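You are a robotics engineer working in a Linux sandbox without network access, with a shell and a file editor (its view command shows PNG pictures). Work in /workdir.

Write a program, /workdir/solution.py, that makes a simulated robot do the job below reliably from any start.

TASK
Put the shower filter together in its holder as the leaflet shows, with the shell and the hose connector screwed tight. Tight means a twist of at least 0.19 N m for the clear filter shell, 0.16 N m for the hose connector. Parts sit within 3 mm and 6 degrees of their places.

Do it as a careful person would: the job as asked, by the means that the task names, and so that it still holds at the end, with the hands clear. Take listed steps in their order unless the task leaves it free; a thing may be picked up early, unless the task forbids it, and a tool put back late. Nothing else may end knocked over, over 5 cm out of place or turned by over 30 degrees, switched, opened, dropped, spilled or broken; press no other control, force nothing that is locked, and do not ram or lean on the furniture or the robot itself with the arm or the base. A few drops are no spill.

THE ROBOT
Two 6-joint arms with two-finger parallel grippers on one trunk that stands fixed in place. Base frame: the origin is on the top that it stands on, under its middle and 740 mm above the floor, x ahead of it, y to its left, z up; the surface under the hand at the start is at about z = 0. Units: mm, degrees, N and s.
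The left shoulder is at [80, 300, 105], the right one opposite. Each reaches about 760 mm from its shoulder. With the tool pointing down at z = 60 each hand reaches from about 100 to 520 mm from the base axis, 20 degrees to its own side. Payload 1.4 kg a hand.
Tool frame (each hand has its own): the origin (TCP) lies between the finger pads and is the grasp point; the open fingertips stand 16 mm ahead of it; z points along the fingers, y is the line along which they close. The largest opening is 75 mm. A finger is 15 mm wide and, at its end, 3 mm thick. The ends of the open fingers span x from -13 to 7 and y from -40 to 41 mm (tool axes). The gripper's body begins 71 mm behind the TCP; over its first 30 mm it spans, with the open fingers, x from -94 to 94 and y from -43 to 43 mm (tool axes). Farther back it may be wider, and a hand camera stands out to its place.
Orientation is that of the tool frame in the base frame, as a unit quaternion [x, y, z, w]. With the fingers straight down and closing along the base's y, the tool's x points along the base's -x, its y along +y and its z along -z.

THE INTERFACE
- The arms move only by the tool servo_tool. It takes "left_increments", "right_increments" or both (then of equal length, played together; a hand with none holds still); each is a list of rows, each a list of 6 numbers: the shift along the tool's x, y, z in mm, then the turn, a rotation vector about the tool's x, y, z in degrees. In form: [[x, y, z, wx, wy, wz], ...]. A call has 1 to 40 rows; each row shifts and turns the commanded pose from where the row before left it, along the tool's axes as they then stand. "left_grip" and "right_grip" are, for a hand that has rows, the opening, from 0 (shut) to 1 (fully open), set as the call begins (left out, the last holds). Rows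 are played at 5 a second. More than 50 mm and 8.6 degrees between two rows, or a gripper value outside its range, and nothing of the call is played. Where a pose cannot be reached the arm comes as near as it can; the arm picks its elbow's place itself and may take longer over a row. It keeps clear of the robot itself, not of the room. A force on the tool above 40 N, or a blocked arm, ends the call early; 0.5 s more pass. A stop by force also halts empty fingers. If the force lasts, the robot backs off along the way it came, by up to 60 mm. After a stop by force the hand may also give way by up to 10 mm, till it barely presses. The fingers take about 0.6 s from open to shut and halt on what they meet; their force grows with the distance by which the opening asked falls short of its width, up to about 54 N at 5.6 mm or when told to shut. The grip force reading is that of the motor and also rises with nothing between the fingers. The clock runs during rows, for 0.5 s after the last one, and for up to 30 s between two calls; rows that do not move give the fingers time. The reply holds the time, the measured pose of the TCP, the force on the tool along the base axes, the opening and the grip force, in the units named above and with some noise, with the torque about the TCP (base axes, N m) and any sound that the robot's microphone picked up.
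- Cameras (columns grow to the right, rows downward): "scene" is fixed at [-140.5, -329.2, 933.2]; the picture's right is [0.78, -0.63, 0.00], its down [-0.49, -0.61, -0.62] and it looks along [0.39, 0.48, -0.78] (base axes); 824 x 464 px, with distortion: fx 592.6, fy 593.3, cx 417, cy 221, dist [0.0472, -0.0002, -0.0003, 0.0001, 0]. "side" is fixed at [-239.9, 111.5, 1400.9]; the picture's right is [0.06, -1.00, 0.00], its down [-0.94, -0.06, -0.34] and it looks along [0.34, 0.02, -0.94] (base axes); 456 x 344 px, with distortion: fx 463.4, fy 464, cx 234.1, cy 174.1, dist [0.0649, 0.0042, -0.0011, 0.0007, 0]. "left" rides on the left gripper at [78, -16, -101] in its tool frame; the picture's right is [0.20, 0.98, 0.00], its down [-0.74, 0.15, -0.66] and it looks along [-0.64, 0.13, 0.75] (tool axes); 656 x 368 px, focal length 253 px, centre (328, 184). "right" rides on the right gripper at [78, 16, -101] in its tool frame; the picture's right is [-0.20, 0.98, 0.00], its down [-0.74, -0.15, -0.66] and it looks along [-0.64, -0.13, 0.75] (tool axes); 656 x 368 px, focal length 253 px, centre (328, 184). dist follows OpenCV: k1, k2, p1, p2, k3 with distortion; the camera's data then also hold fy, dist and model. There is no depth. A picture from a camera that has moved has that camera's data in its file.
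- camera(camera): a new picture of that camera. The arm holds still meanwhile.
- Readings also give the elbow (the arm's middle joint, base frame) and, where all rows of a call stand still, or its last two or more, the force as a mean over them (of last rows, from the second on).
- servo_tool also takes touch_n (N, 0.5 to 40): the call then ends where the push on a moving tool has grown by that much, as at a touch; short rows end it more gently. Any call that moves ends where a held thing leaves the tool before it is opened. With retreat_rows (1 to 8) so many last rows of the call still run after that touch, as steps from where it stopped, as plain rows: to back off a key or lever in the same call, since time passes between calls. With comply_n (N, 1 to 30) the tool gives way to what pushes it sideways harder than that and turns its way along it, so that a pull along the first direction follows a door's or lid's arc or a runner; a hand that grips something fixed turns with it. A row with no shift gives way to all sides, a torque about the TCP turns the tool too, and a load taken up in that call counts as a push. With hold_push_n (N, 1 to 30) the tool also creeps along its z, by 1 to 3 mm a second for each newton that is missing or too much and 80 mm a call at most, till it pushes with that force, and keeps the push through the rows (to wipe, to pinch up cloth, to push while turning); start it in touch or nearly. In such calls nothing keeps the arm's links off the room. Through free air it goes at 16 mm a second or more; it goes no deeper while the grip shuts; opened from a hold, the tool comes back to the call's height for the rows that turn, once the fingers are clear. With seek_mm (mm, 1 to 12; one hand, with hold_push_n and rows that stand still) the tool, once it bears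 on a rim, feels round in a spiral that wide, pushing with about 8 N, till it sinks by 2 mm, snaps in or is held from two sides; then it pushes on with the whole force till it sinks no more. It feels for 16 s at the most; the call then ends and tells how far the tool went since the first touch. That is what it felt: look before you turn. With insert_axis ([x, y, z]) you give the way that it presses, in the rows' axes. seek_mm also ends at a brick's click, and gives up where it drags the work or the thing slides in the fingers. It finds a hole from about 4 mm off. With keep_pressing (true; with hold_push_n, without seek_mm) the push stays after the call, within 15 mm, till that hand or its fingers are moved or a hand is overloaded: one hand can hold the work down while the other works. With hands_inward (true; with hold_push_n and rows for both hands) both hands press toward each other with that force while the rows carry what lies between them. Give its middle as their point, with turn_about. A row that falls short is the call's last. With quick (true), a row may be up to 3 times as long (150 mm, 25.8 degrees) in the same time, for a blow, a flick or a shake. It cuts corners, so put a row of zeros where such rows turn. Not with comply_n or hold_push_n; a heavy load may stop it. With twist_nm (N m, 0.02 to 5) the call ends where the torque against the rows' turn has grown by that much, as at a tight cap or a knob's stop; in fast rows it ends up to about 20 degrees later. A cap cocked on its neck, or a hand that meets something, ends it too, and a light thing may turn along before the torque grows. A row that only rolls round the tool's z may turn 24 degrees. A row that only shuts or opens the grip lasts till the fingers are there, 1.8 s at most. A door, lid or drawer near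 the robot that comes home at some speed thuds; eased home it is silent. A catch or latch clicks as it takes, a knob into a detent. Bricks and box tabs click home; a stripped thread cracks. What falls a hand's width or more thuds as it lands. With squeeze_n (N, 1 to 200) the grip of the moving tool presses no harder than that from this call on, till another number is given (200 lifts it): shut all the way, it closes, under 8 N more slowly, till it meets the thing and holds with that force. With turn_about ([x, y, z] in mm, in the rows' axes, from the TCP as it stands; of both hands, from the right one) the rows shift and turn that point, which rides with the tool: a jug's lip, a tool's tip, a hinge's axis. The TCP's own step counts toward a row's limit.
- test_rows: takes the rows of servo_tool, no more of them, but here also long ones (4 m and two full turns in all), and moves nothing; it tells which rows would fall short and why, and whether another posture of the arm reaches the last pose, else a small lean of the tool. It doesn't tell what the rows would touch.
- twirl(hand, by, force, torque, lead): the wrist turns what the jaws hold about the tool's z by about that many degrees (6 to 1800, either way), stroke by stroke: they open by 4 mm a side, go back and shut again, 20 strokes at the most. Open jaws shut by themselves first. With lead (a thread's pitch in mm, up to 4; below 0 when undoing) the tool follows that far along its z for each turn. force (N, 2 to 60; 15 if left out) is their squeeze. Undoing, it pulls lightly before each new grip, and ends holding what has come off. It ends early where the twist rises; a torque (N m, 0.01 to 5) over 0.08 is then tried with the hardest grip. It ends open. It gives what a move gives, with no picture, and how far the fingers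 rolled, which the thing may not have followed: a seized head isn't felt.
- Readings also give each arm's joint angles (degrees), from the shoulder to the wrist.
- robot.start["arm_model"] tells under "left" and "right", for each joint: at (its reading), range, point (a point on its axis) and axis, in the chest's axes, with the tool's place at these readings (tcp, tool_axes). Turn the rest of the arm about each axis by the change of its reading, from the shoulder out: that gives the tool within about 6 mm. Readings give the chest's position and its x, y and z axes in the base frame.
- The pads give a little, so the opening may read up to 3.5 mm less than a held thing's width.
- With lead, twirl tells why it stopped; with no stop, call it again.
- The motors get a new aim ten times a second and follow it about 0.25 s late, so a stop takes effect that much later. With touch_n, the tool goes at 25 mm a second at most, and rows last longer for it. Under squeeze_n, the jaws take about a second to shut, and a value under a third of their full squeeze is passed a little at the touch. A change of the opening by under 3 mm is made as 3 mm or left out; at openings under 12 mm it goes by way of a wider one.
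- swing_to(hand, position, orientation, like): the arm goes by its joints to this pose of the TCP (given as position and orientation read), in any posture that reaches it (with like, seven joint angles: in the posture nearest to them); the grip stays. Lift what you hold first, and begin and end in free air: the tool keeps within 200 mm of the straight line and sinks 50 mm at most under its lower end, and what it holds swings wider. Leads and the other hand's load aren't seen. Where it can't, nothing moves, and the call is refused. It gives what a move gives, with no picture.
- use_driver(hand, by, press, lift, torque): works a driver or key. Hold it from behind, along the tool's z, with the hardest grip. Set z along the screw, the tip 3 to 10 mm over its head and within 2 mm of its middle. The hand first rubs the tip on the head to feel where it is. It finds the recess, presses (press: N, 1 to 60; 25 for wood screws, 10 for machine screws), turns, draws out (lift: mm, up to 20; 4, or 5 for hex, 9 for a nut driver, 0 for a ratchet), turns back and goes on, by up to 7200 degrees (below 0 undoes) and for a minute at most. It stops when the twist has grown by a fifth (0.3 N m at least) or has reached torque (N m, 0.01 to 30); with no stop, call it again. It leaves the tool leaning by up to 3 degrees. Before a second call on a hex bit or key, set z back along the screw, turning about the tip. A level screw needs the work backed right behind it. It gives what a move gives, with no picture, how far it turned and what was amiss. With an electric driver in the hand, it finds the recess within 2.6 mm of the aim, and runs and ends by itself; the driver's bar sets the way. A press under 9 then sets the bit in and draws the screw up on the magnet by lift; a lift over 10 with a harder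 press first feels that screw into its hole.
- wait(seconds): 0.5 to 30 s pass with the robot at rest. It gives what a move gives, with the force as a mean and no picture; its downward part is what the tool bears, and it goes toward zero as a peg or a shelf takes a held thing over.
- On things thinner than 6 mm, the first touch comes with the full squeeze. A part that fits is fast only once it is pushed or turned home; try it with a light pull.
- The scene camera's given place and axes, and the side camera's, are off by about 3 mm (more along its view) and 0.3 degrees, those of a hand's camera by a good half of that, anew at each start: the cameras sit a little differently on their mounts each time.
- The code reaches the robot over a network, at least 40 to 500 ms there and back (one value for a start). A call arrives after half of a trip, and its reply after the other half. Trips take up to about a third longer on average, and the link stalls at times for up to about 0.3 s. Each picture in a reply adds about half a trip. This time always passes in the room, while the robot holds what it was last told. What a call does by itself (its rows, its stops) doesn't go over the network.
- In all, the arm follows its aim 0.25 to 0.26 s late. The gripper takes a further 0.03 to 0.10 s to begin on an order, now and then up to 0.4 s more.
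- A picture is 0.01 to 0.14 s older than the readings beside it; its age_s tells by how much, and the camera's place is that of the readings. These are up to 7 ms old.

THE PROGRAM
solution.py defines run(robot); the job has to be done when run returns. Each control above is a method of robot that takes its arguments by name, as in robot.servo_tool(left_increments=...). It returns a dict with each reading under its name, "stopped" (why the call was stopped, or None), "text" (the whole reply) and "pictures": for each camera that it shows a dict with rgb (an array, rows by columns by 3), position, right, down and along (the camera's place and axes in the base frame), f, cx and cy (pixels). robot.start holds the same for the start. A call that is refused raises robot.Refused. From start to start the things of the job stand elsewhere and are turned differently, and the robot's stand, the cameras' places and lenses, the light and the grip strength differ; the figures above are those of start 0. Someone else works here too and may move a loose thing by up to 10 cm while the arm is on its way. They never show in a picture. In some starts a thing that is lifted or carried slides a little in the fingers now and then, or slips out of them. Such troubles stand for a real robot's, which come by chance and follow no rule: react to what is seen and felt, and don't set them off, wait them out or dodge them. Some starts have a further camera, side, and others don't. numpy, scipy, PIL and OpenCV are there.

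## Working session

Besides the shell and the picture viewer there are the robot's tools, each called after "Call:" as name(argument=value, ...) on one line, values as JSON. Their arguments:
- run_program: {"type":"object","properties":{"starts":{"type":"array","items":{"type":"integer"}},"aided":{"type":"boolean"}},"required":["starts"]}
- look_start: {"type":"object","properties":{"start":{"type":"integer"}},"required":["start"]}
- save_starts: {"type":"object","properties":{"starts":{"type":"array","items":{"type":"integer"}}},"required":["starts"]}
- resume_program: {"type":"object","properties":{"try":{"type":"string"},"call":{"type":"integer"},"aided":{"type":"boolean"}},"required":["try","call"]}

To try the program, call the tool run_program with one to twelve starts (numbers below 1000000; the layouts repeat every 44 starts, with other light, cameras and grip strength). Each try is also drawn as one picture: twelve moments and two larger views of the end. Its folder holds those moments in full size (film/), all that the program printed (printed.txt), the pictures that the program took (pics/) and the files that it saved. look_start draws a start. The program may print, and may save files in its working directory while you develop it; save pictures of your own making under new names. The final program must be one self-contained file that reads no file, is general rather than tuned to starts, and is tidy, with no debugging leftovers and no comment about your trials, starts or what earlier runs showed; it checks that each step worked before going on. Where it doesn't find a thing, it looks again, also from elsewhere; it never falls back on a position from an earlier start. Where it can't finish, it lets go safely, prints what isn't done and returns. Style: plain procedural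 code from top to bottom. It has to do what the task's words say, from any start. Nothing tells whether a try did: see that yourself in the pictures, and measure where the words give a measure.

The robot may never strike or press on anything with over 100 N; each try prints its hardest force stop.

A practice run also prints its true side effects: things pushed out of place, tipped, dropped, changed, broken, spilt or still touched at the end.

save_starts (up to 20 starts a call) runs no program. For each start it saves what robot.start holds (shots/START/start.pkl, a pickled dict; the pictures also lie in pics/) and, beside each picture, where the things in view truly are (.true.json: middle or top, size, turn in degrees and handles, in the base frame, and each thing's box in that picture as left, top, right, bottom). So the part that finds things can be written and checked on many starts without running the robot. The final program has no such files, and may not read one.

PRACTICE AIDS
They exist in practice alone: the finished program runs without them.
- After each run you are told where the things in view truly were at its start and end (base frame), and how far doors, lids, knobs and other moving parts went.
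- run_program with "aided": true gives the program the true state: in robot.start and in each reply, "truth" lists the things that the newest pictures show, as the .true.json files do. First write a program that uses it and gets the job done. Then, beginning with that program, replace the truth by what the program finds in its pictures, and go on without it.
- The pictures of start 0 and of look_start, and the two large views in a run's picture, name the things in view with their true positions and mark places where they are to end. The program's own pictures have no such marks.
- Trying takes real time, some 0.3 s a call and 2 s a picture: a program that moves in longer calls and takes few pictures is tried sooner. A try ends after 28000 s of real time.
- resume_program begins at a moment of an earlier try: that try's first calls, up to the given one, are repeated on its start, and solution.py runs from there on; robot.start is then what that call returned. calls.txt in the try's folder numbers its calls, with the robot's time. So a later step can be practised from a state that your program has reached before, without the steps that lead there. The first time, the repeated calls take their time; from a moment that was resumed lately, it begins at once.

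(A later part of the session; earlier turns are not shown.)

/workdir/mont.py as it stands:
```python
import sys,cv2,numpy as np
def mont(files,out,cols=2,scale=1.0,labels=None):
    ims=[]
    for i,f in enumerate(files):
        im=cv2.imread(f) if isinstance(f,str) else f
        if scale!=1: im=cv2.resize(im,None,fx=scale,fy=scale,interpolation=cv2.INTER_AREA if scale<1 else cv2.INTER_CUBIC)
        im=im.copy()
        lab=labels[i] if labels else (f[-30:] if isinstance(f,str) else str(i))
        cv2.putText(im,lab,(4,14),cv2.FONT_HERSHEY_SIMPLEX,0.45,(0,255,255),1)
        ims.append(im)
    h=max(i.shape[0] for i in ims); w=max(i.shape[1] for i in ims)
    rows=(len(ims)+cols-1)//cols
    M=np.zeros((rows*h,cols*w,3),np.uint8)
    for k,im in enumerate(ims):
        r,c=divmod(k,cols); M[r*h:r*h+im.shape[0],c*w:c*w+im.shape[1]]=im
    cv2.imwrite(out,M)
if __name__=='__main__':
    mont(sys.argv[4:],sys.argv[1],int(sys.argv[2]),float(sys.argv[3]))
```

View /workdir/v/a.png

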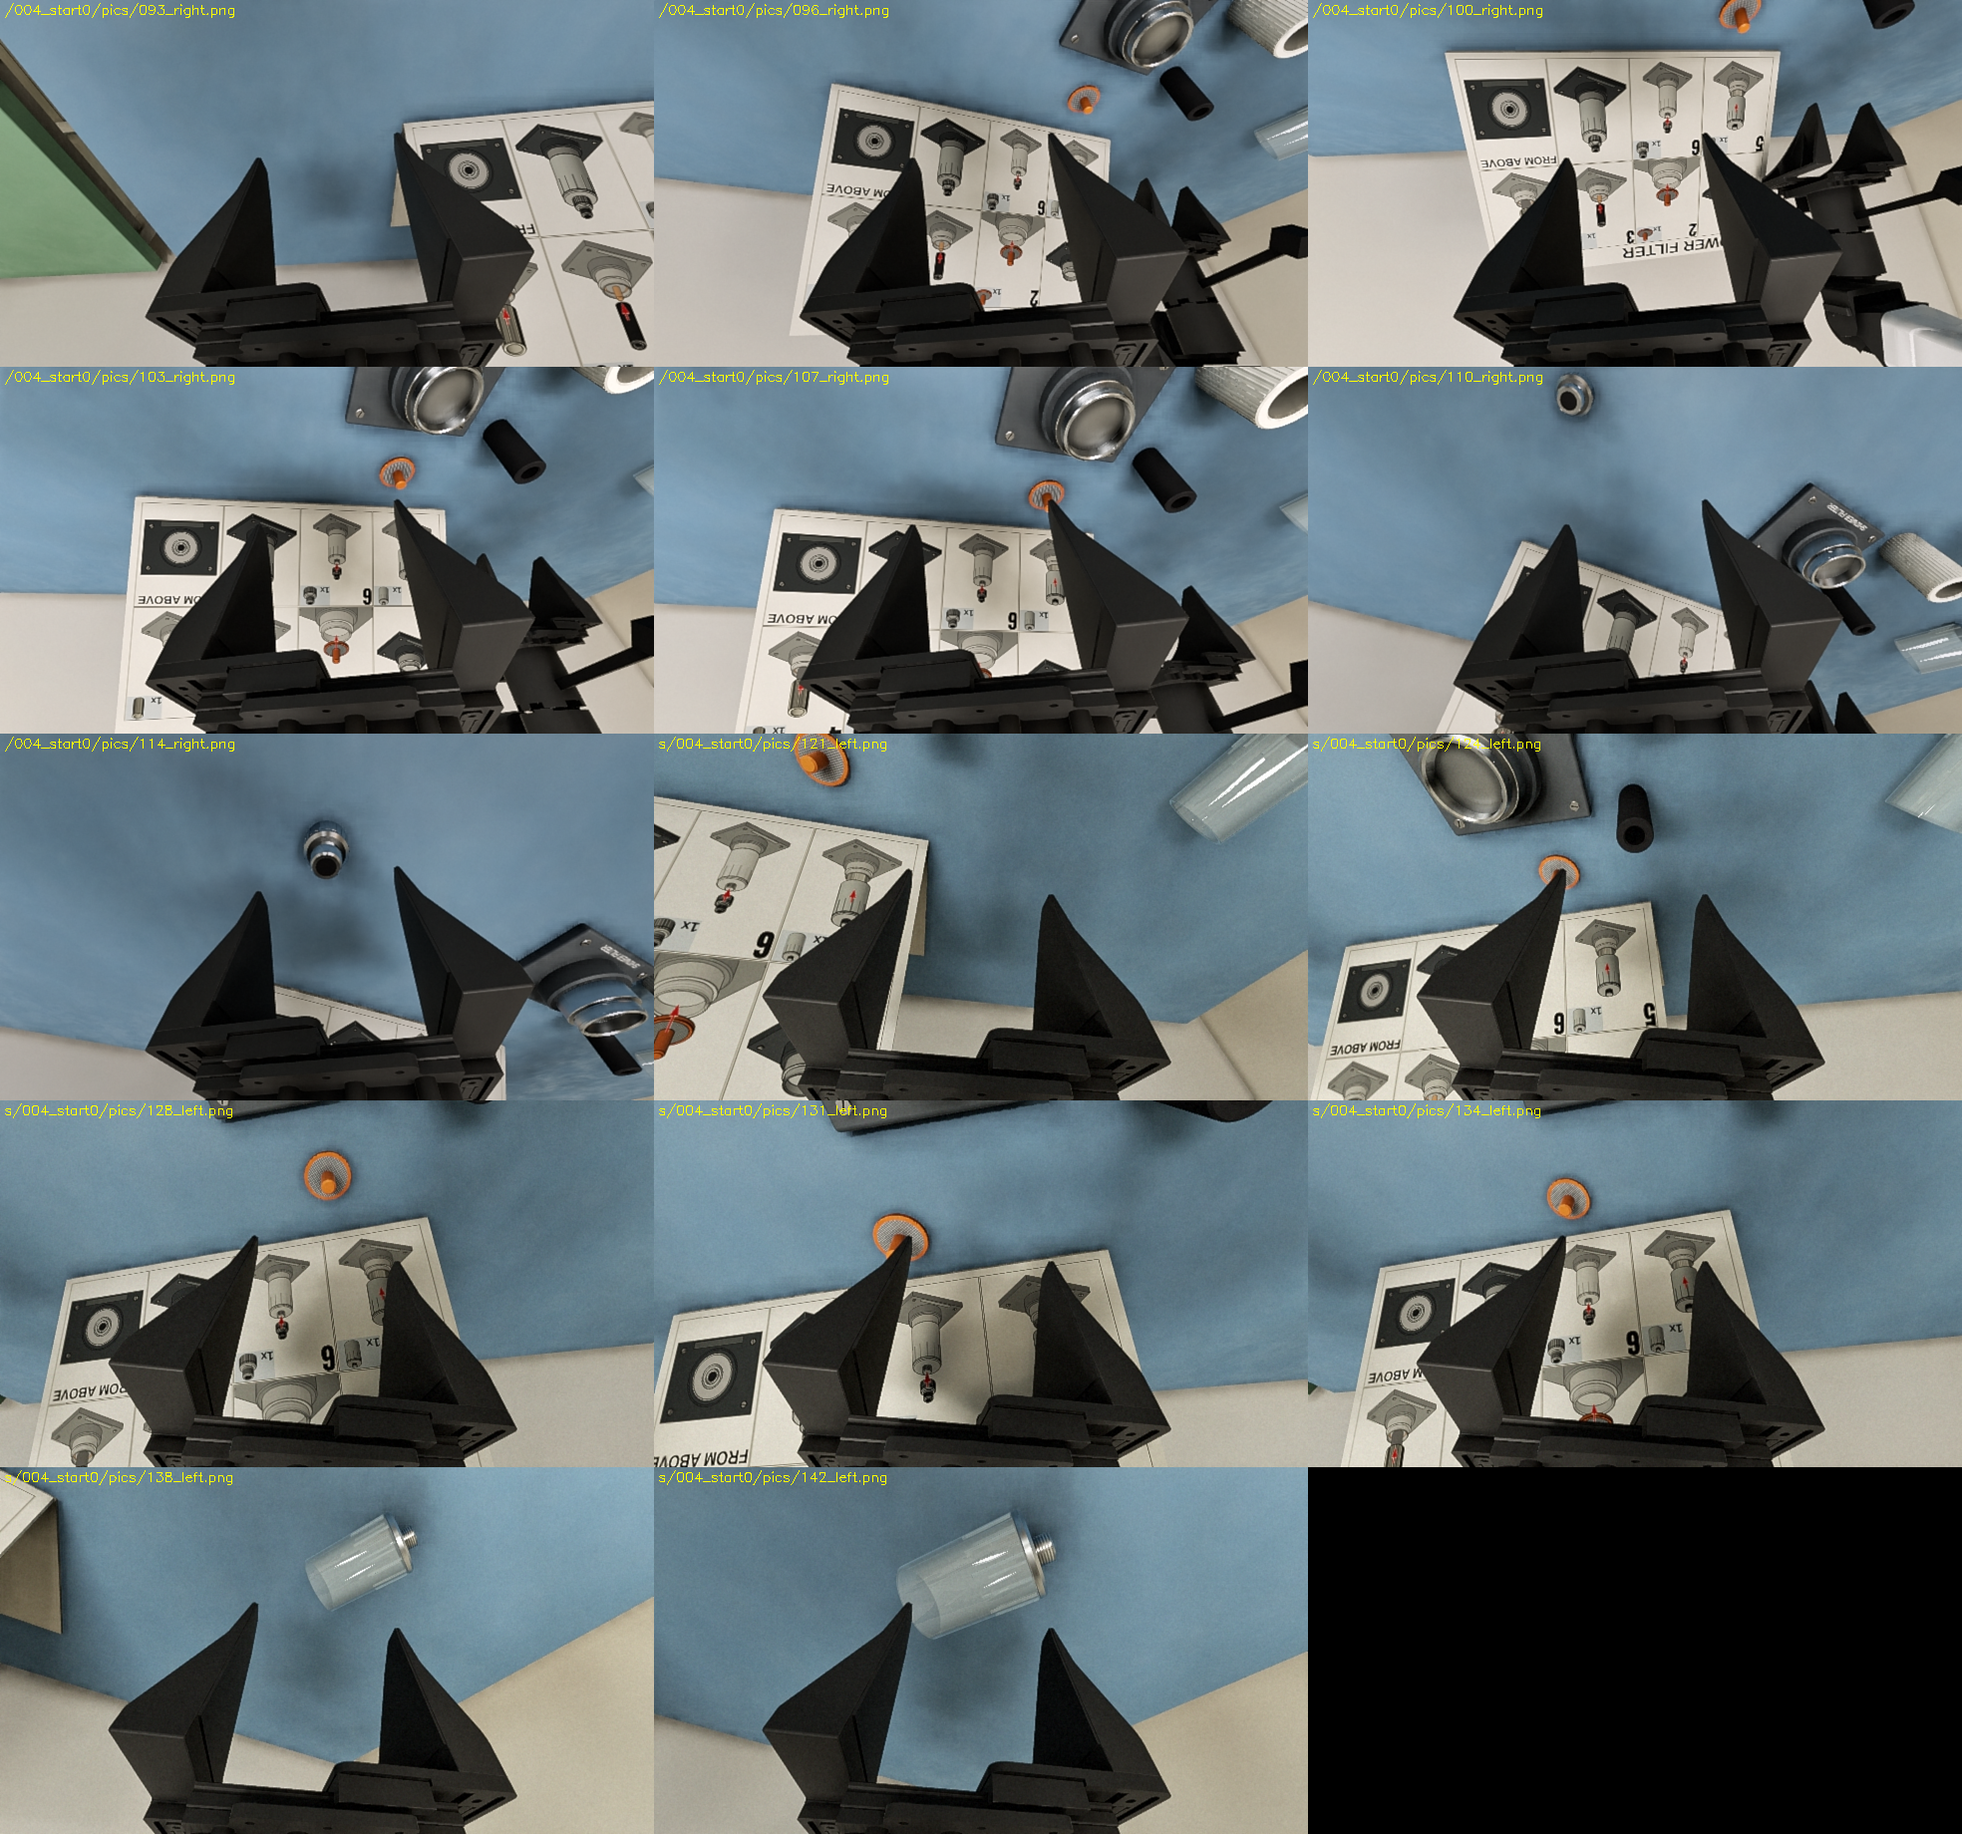

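```bash
cd /workdir; python3 - <<'E'
import cv2,numpy as np
from mont import mont
a=cv2.imread('shots/4/pics/000_scene.png')
b=cv2.imread('shots/2/pics/000_scene.png')
src=np.float32([[54,227],[238,30],[338,163],[215,358]])
dst=np.float32([[0,0],[1400,0],[1400,990],[0,990]])
w=cv2.warpPerspective(b,cv2.getPerspectiveTransform(src,dst),(1400,990),flags=cv2.INTER_CUBIC)
cv2.imwrite('v/a.png',w)
ims=[cv2.resize(cv2.rotate(cv2.imread(f'runs/004_start0/pics/{n}.png'),cv2.ROTATE_180),None,fx=1.5,fy=1.5,interpolation=cv2.INTER_CUBIC) for n in ['093_right','121_left','131_left','100_right']]
mont(ims,'v/b.png',2)
E
```

```text
(no output)
```

View /workdir/v/a.png

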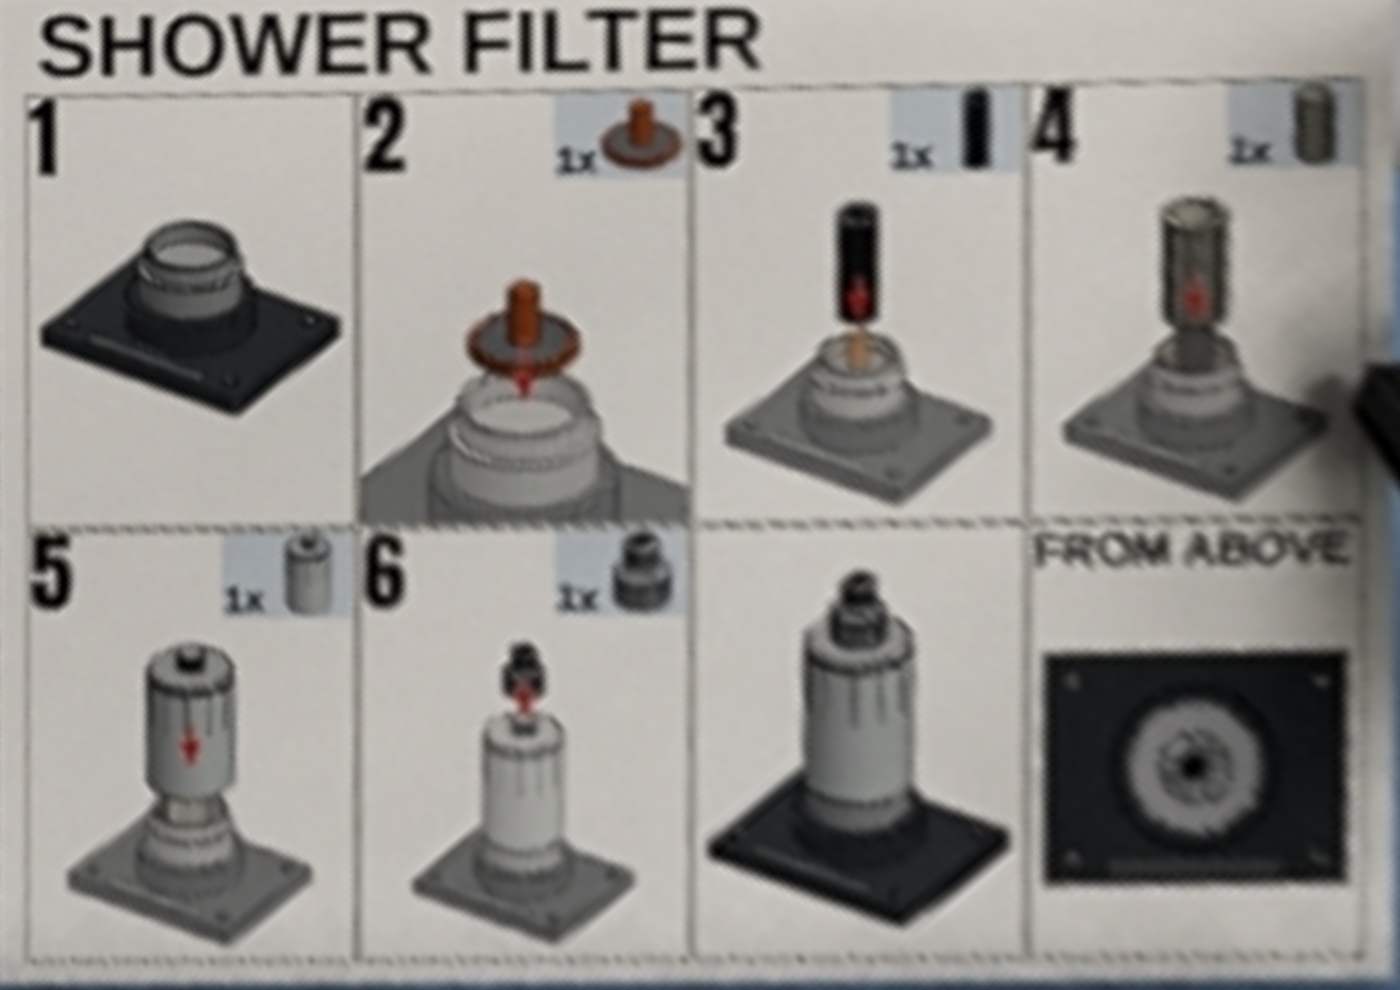

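View /workdir/v/b.png

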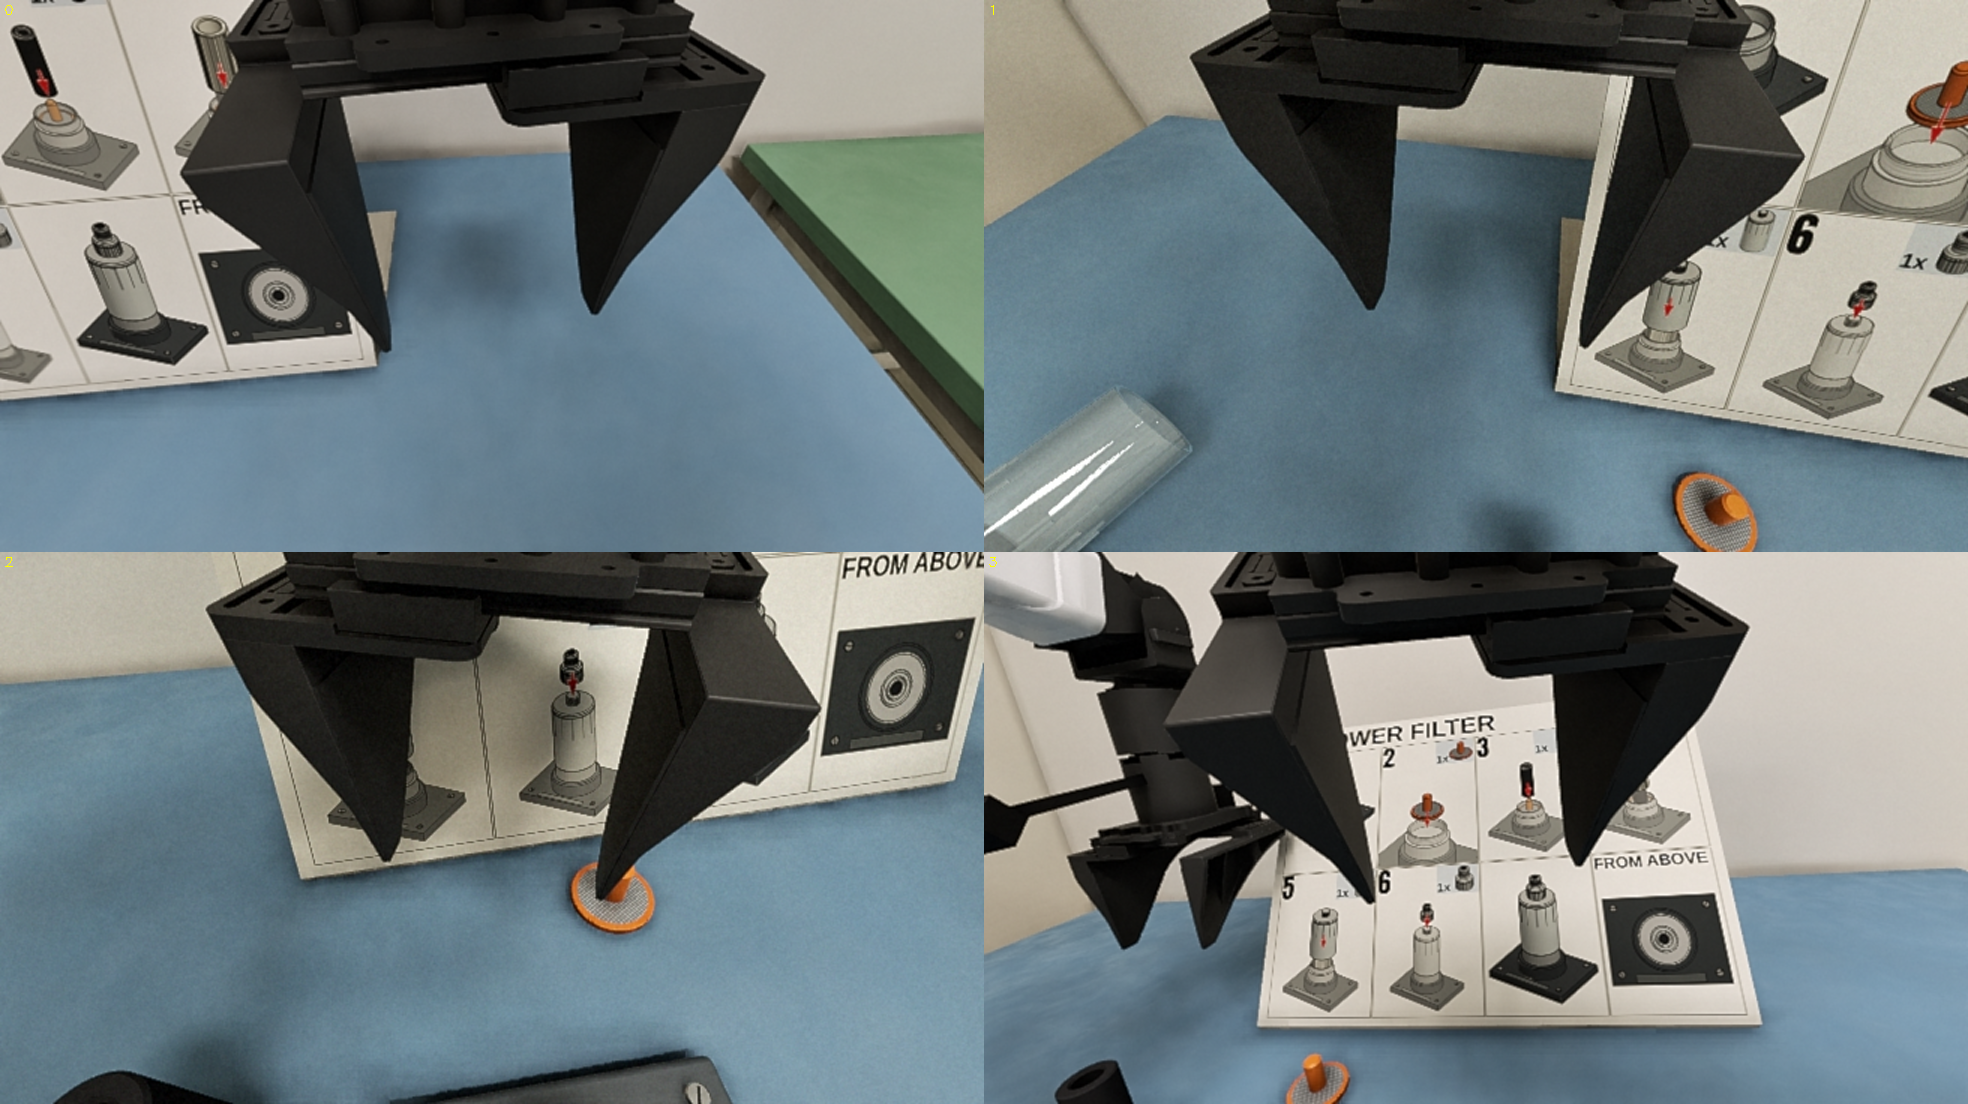

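```bash
cd /workdir; python3 - <<'E'
import cv2,numpy as np
from mont import mont
def crop(n,x,y,w,h,s):
    im=cv2.imread(f'runs/004_start0/pics/{n}.png')[y:y+h,x:x+w]
    return cv2.resize(im,None,fx=s,fy=s,interpolation=cv2.INTER_CUBIC)
ims=[crop('110_right',440,100,200,140,4.5),crop('124_left',90,0,240,168,3.75),crop('142_left',220,30,220,154,4.09),crop('114_right',270,75,120,84,7.5)]
mont(ims,'v/b.png',2)
E
```

```text
(no output)
```

View /workdir/v/b.png

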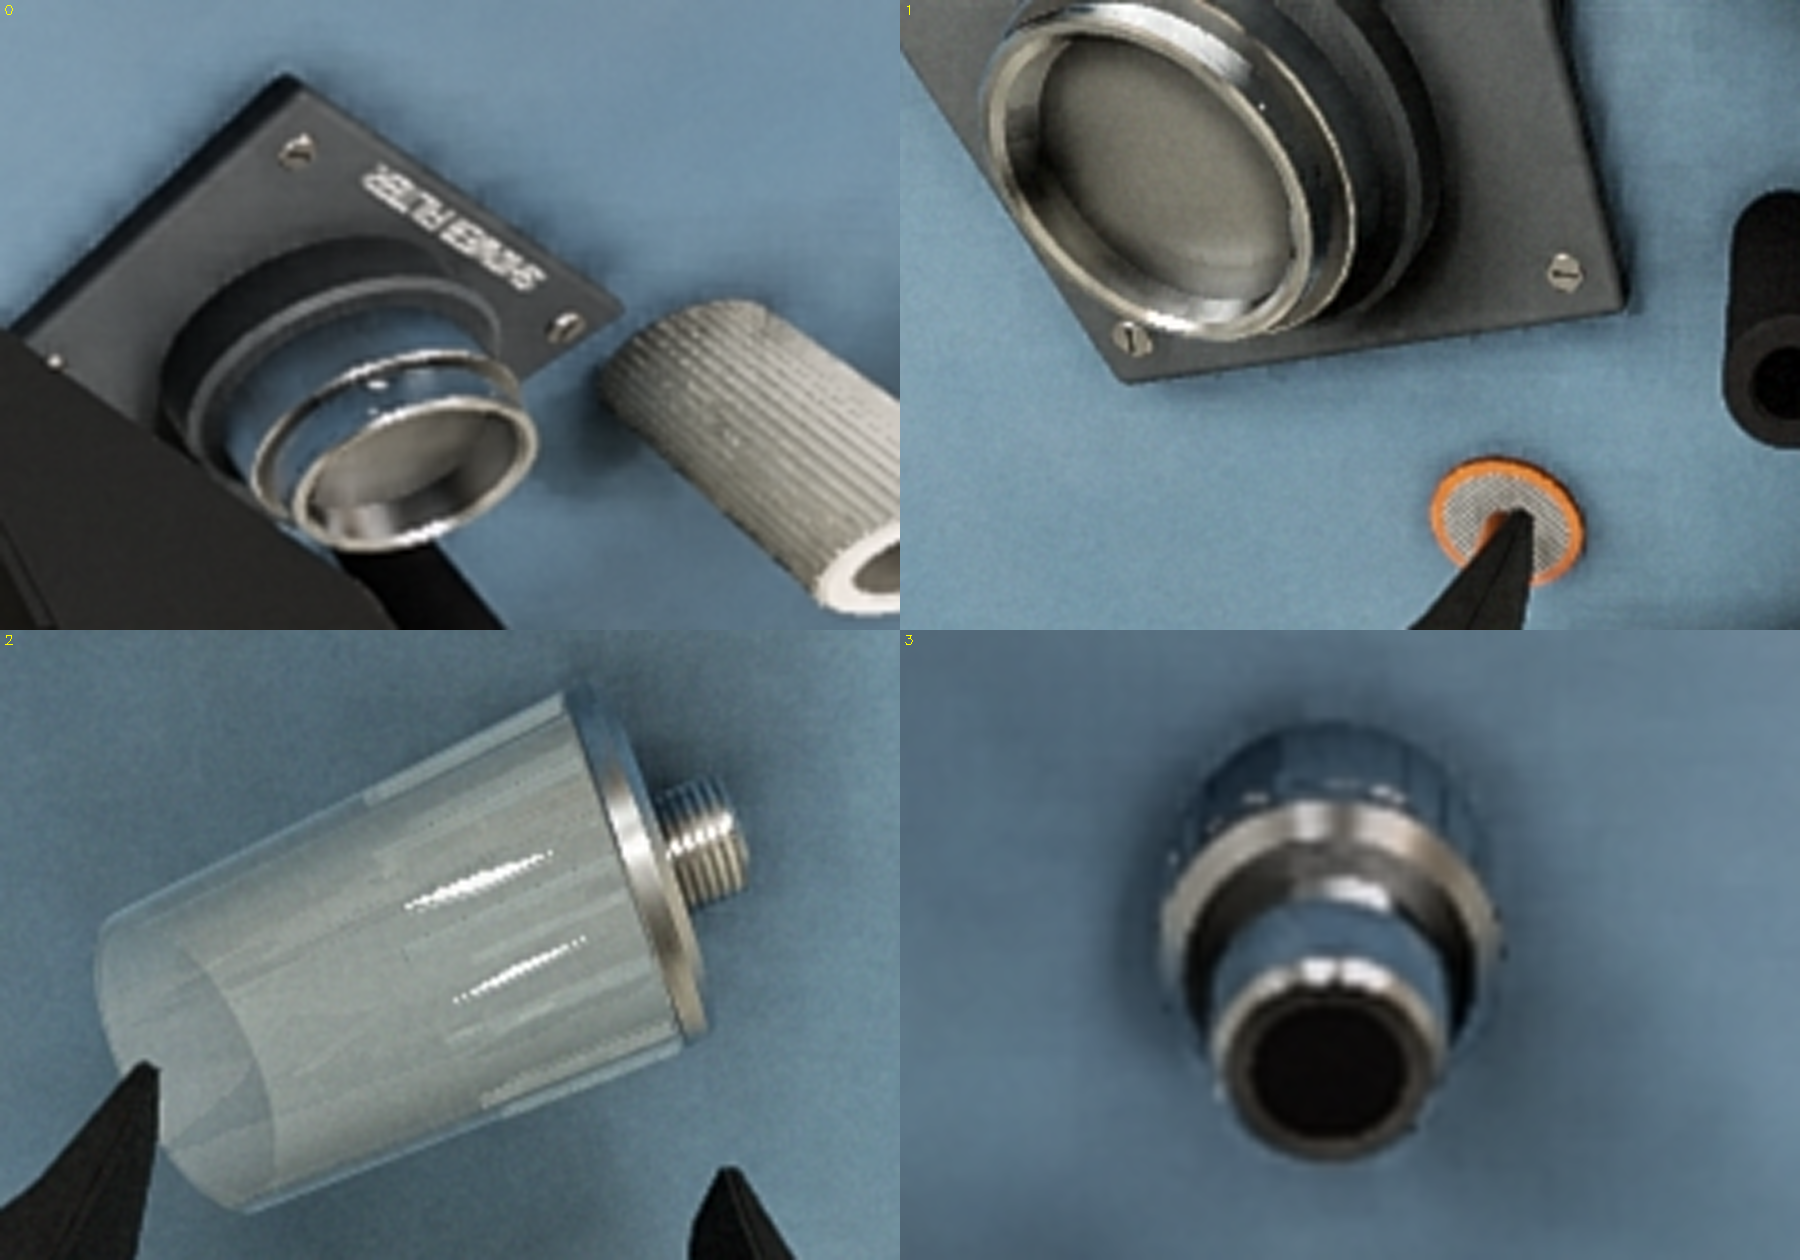

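```bash
cd /workdir; ls runs/004_start0/film; head -5 runs/004_start0/calls.txt; tail -3 runs/004_start0/calls.txt; python3 - <<'E'
import cv2,numpy as np
from mont import mont
def crop(n,x,y,w,h,s):
    im=cv2.imread(f'shots/{n}/pics/000_scene.png')[y:y+h,x:x+w]
    return cv2.resize(im,None,fx=s,fy=s,interpolation=cv2.INTER_CUBIC)
ims=[crop(3,300,0,200,200,3.2),crop(3,580,40,220,260,2.5),crop(1,230,0,180,180,3.5),crop(4,310,0,180,180,3.5),crop(2,250,0,180,180,3.5),crop(5,480,80,200,200,3.2)]
ims=[np.clip(255*(i/255.)**0.5,0,255).astype(np.uint8) for i in ims]
mont(ims,'v/b.png',3)
E
cat > kin0.py <<'E'
import pickle,numpy as np
from scipy.spatial.transform import Rotation as Rot
np.set_printoptions(precision=2,suppress=True,linewidth=200)
for s in [0,1,2,13]:
  d=pickle.load(open(f'shots/{s}/start.pkl','rb'))
  for h in ['left','right']:
    m=d['arm_model'][h]
    q=np.array([0,0,0,90,90,90,0.])
    P=np.array(m['point']);A=np.array(m['axis']);T=np.array(m['tcp']);R=np.array(m['tool_axes']).T
    for j in [0,1,3,4,5,6]:
        Rj=Rot.from_rotvec(A[j]/np.linalg.norm(A[j])*np.radians(q[j]-m['at'][j])).as_matrix()
        for k in range(j+1,7):
            P[k]=P[j]+Rj@(P[k]-P[j]);A[k]=Rj@A[k]
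        T=P[j]+Rj@(T-P[j]);R=Rj@R
    if s==0: print(h,P,A)
    print(T,R.ravel())
E
python3 kin0.py
```

```text
00_0s.png
01_10s.png
02_20s.png
03_31s.png
04_42s.png
05_52s.png
06_57s.png
07_67s.png
08_79s.png
09_90s.png
10_100s.png
11_108s.png
1 0.8 s servo_tool
2 1.6 s servo_tool
3 2.5 s servo_tool
4 3.5 s servo_tool
5 5.1 s wait
120 106.4 s servo_tool
121 107.5 s servo_tool
122 107.6 s camera
left [[ 60.   300.   -40.9 ]
 [ 80.   299.93   0.  ]
 [ 80.   299.93   0.  ]
 [ 79.97 300.   264.  ]
 [324.98 299.96 324.08]
 [364.46 300.   250.09]
 [324.94 299.96 214.78]] [[ 0.  0. -1.]
 [ 0.  1.  0.]
 [ 0.  0.  0.]
 [ 0.  1.  0.]
 [ 0.  1.  0.]
 [ 1. -0.  0.]
 [-0.  0.  1.]]
[280.99 299.96  83.7 ] [-1. -0.  0. -0.  1. -0. -0. -0. -1.]
right [[  60.   -300.    -40.9 ]
 [  80.   -300.02    0.  ]
 [  80.   -300.02    0.  ]
 [  79.99 -299.99  264.01]
 [ 325.02 -299.95  324.05]
 [ 364.49 -299.97  250.01]
 [ 324.99 -300.03  214.73]] [[ 0.  0.  1.]
 [-0.  1.  0.]
 [ 0.  0.  0.]
 [-0.  1.  0.]
 [-0.  1.  0.]
 [-1. -0. -0.]
 [ 0.  0. -1.]]
[ 281.04 -299.98   83.74] [-1.  0.  0.  0.  1.  0.  0.  0. -1.]
[281.05 300.06  83.79] [-1. -0.  0.  0.  1.  0. -0.  0. -1.]
[ 281.03 -300.01   83.79] [-1. -0.  0. -0.  1. -0. -0. -0. -1.]
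[281.05 299.95  83.74] [-1.  0.  0.  0.  1.  0. -0.  0. -1.]
[ 280.94 -300.02   83.68] [-1. -0. -0. -0.  1.  0.  0. -0. -1.]
[280.98 300.02  83.78] [-1. -0.  0.  0.  1. -0. -0. -0. -1.]
[ 280.94 -300.02   83.74] [-1.  0.  0.  0.  1. -0. -0. -0. -1.]
```

View /workdir/v/b.png

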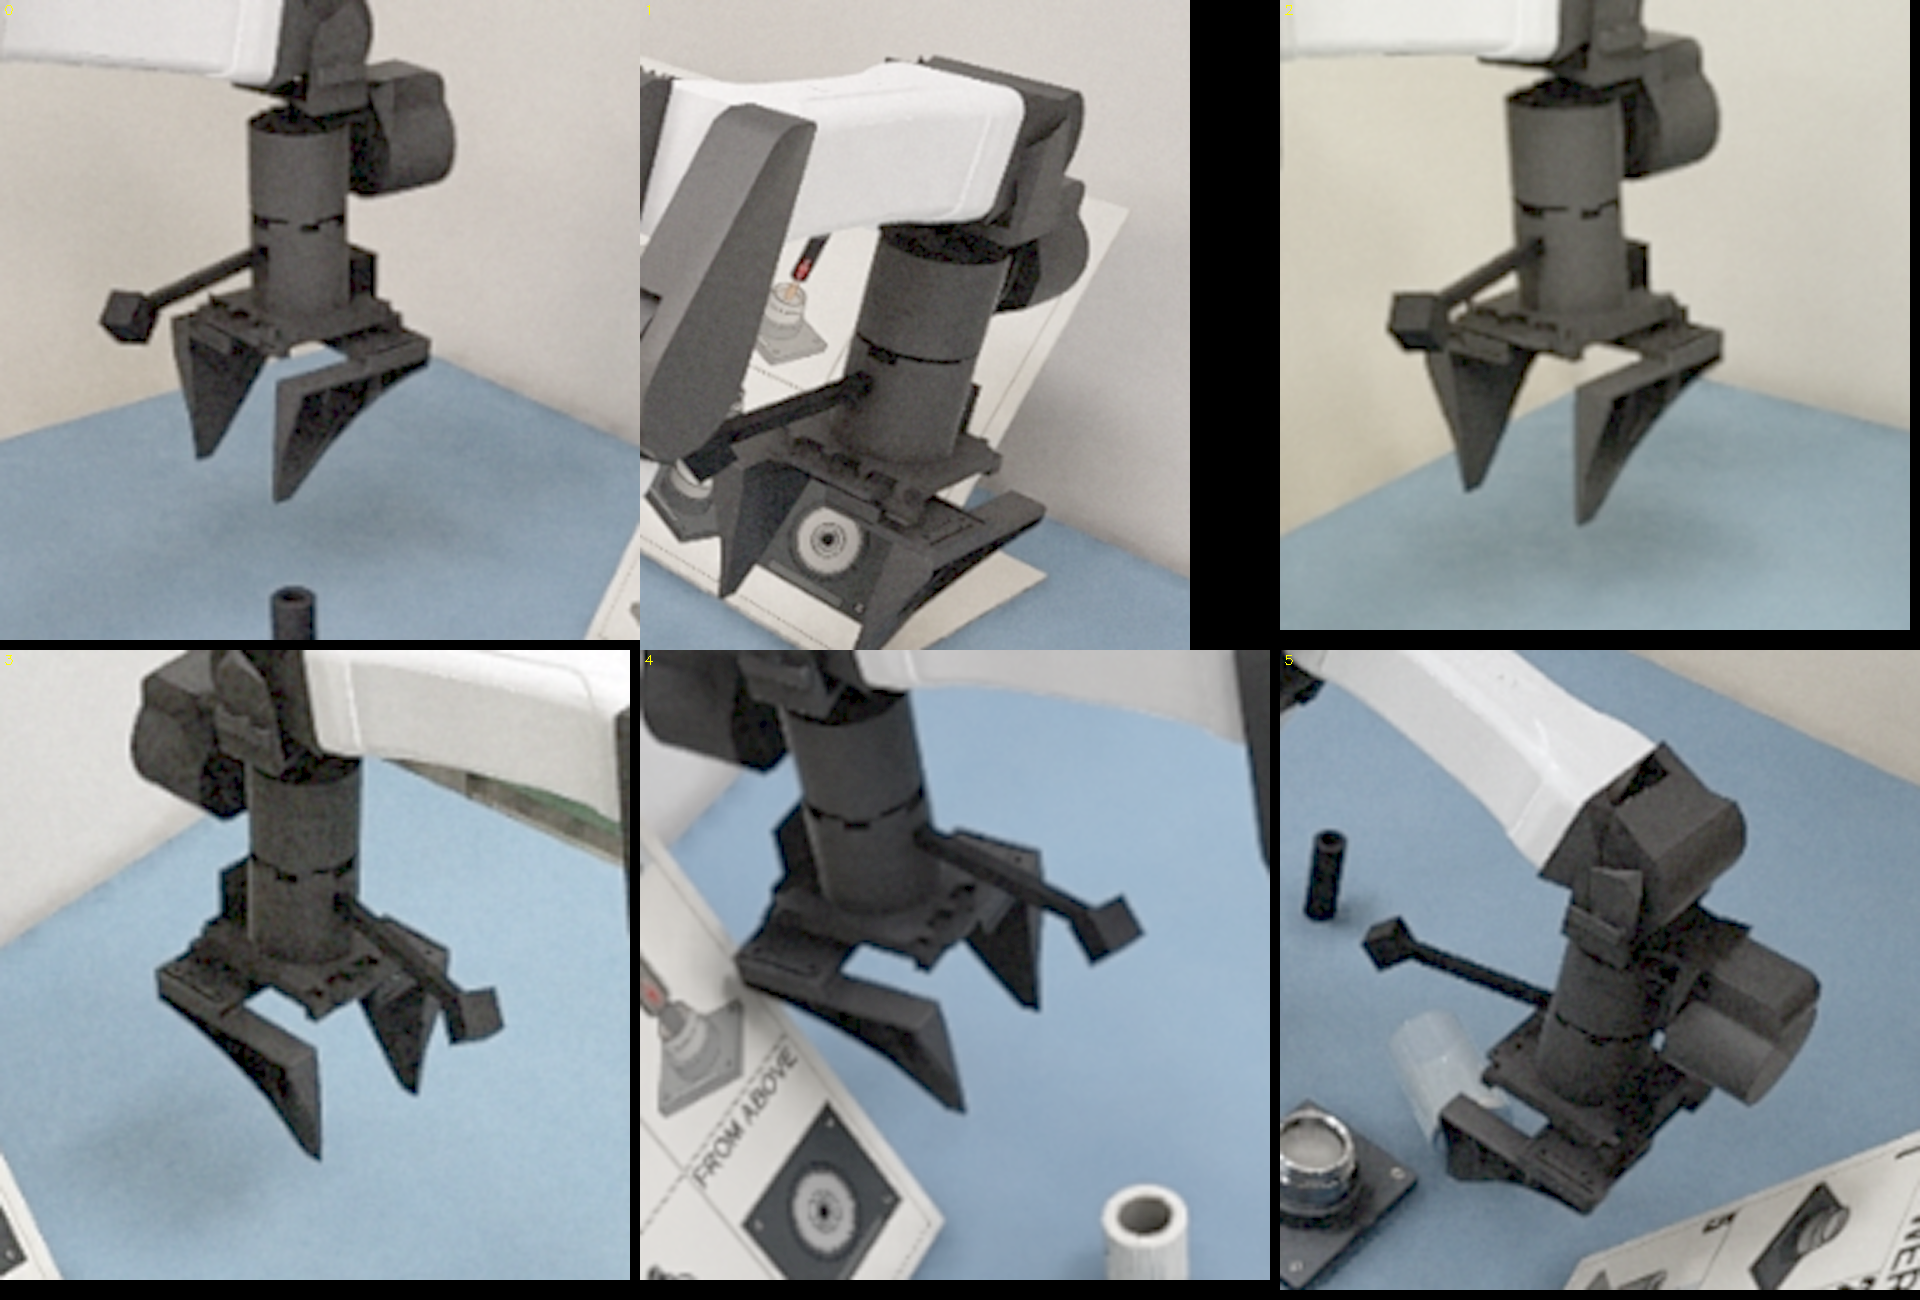

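```bash
cd /workdir; cat > dev.py <<'E'
import pickle,json,os,cv2,numpy as np
from scipy.spatial.transform import Rotation as Rot
from mont import mont
np.set_printoptions(precision=2,suppress=True,linewidth=200)
def start(s): return pickle.load(open(f'/workdir/shots/{s}/start.pkl','rb'))
def truth(s):
    T={}
    for c in ['scene','side','left','right']:
        f=f'/workdir/shots/{s}/pics/000_{c}.true.json'
        if os.path.exists(f):
            for t in json.load(open(f))['things']: T[t['name']]=t
    return T
def loadpic(path):
    p=json.load(open(path+'.json'))
    for k in ('position','right','down','along','dist'):
        if k in p: p[k]=np.array(p[k],float)
    p['rgb']=cv2.imread(path+'.png')[:,:,::-1].copy()
    return p
def proj(p,X):
    c=(np.asarray(X,float)-p['position'])@np.array([p['right'],p['down'],p['along']]).T
    x,y=c[...,0]/c[...,2],c[...,1]/c[...,2]
    if 'dist' in p:
        k1,k2,p1,p2,k3=p['dist'];r2=x*x+y*y;g=1+k1*r2+k2*r2*r2
        x,y=x*g+2*p1*x*y+p2*(r2+2*x*x),y*g+p1*(r2+2*y*y)+2*p2*x*y
    return np.stack([p['cx']+p['f']*x,p['cy']+p.get('fy',p['f'])*y],-1)
def ortho(p,x0,x1,y0,y1,z,res):
    X,Y=np.meshgrid(np.arange(x1,x0,-res),np.arange(y1,y0,-res),indexing='ij')
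    uv=proj(p,np.stack([X,Y,np.full_like(X,z,dtype=float)],-1)).astype(np.float32)
    return cv2.remap(p['rgb'],uv[...,0],uv[...,1],cv2.INTER_LINEAR)
def bgr(im): return np.ascontiguousarray(im[:,:,::-1])
E
python3 - <<'E'
from dev import *
ims=[]
for s in range(44):
    p=start(s)['pictures']['side']
    im=bgr(ortho(p,0,500,-350,350,10,2.5))
    for x in range(0,500,100): cv2.line(im,(0,int((500-x)/2.5)),(5,int((500-x)/2.5)),(0,0,255))
    for y in range(-300,350,100): cv2.line(im,(int((350-y)/2.5),195),(int((350-y)/2.5),200),(0,0,255))
    ims.append(im)
mont(ims,'v/a.png',7)
E
```

```text
(no output)
```

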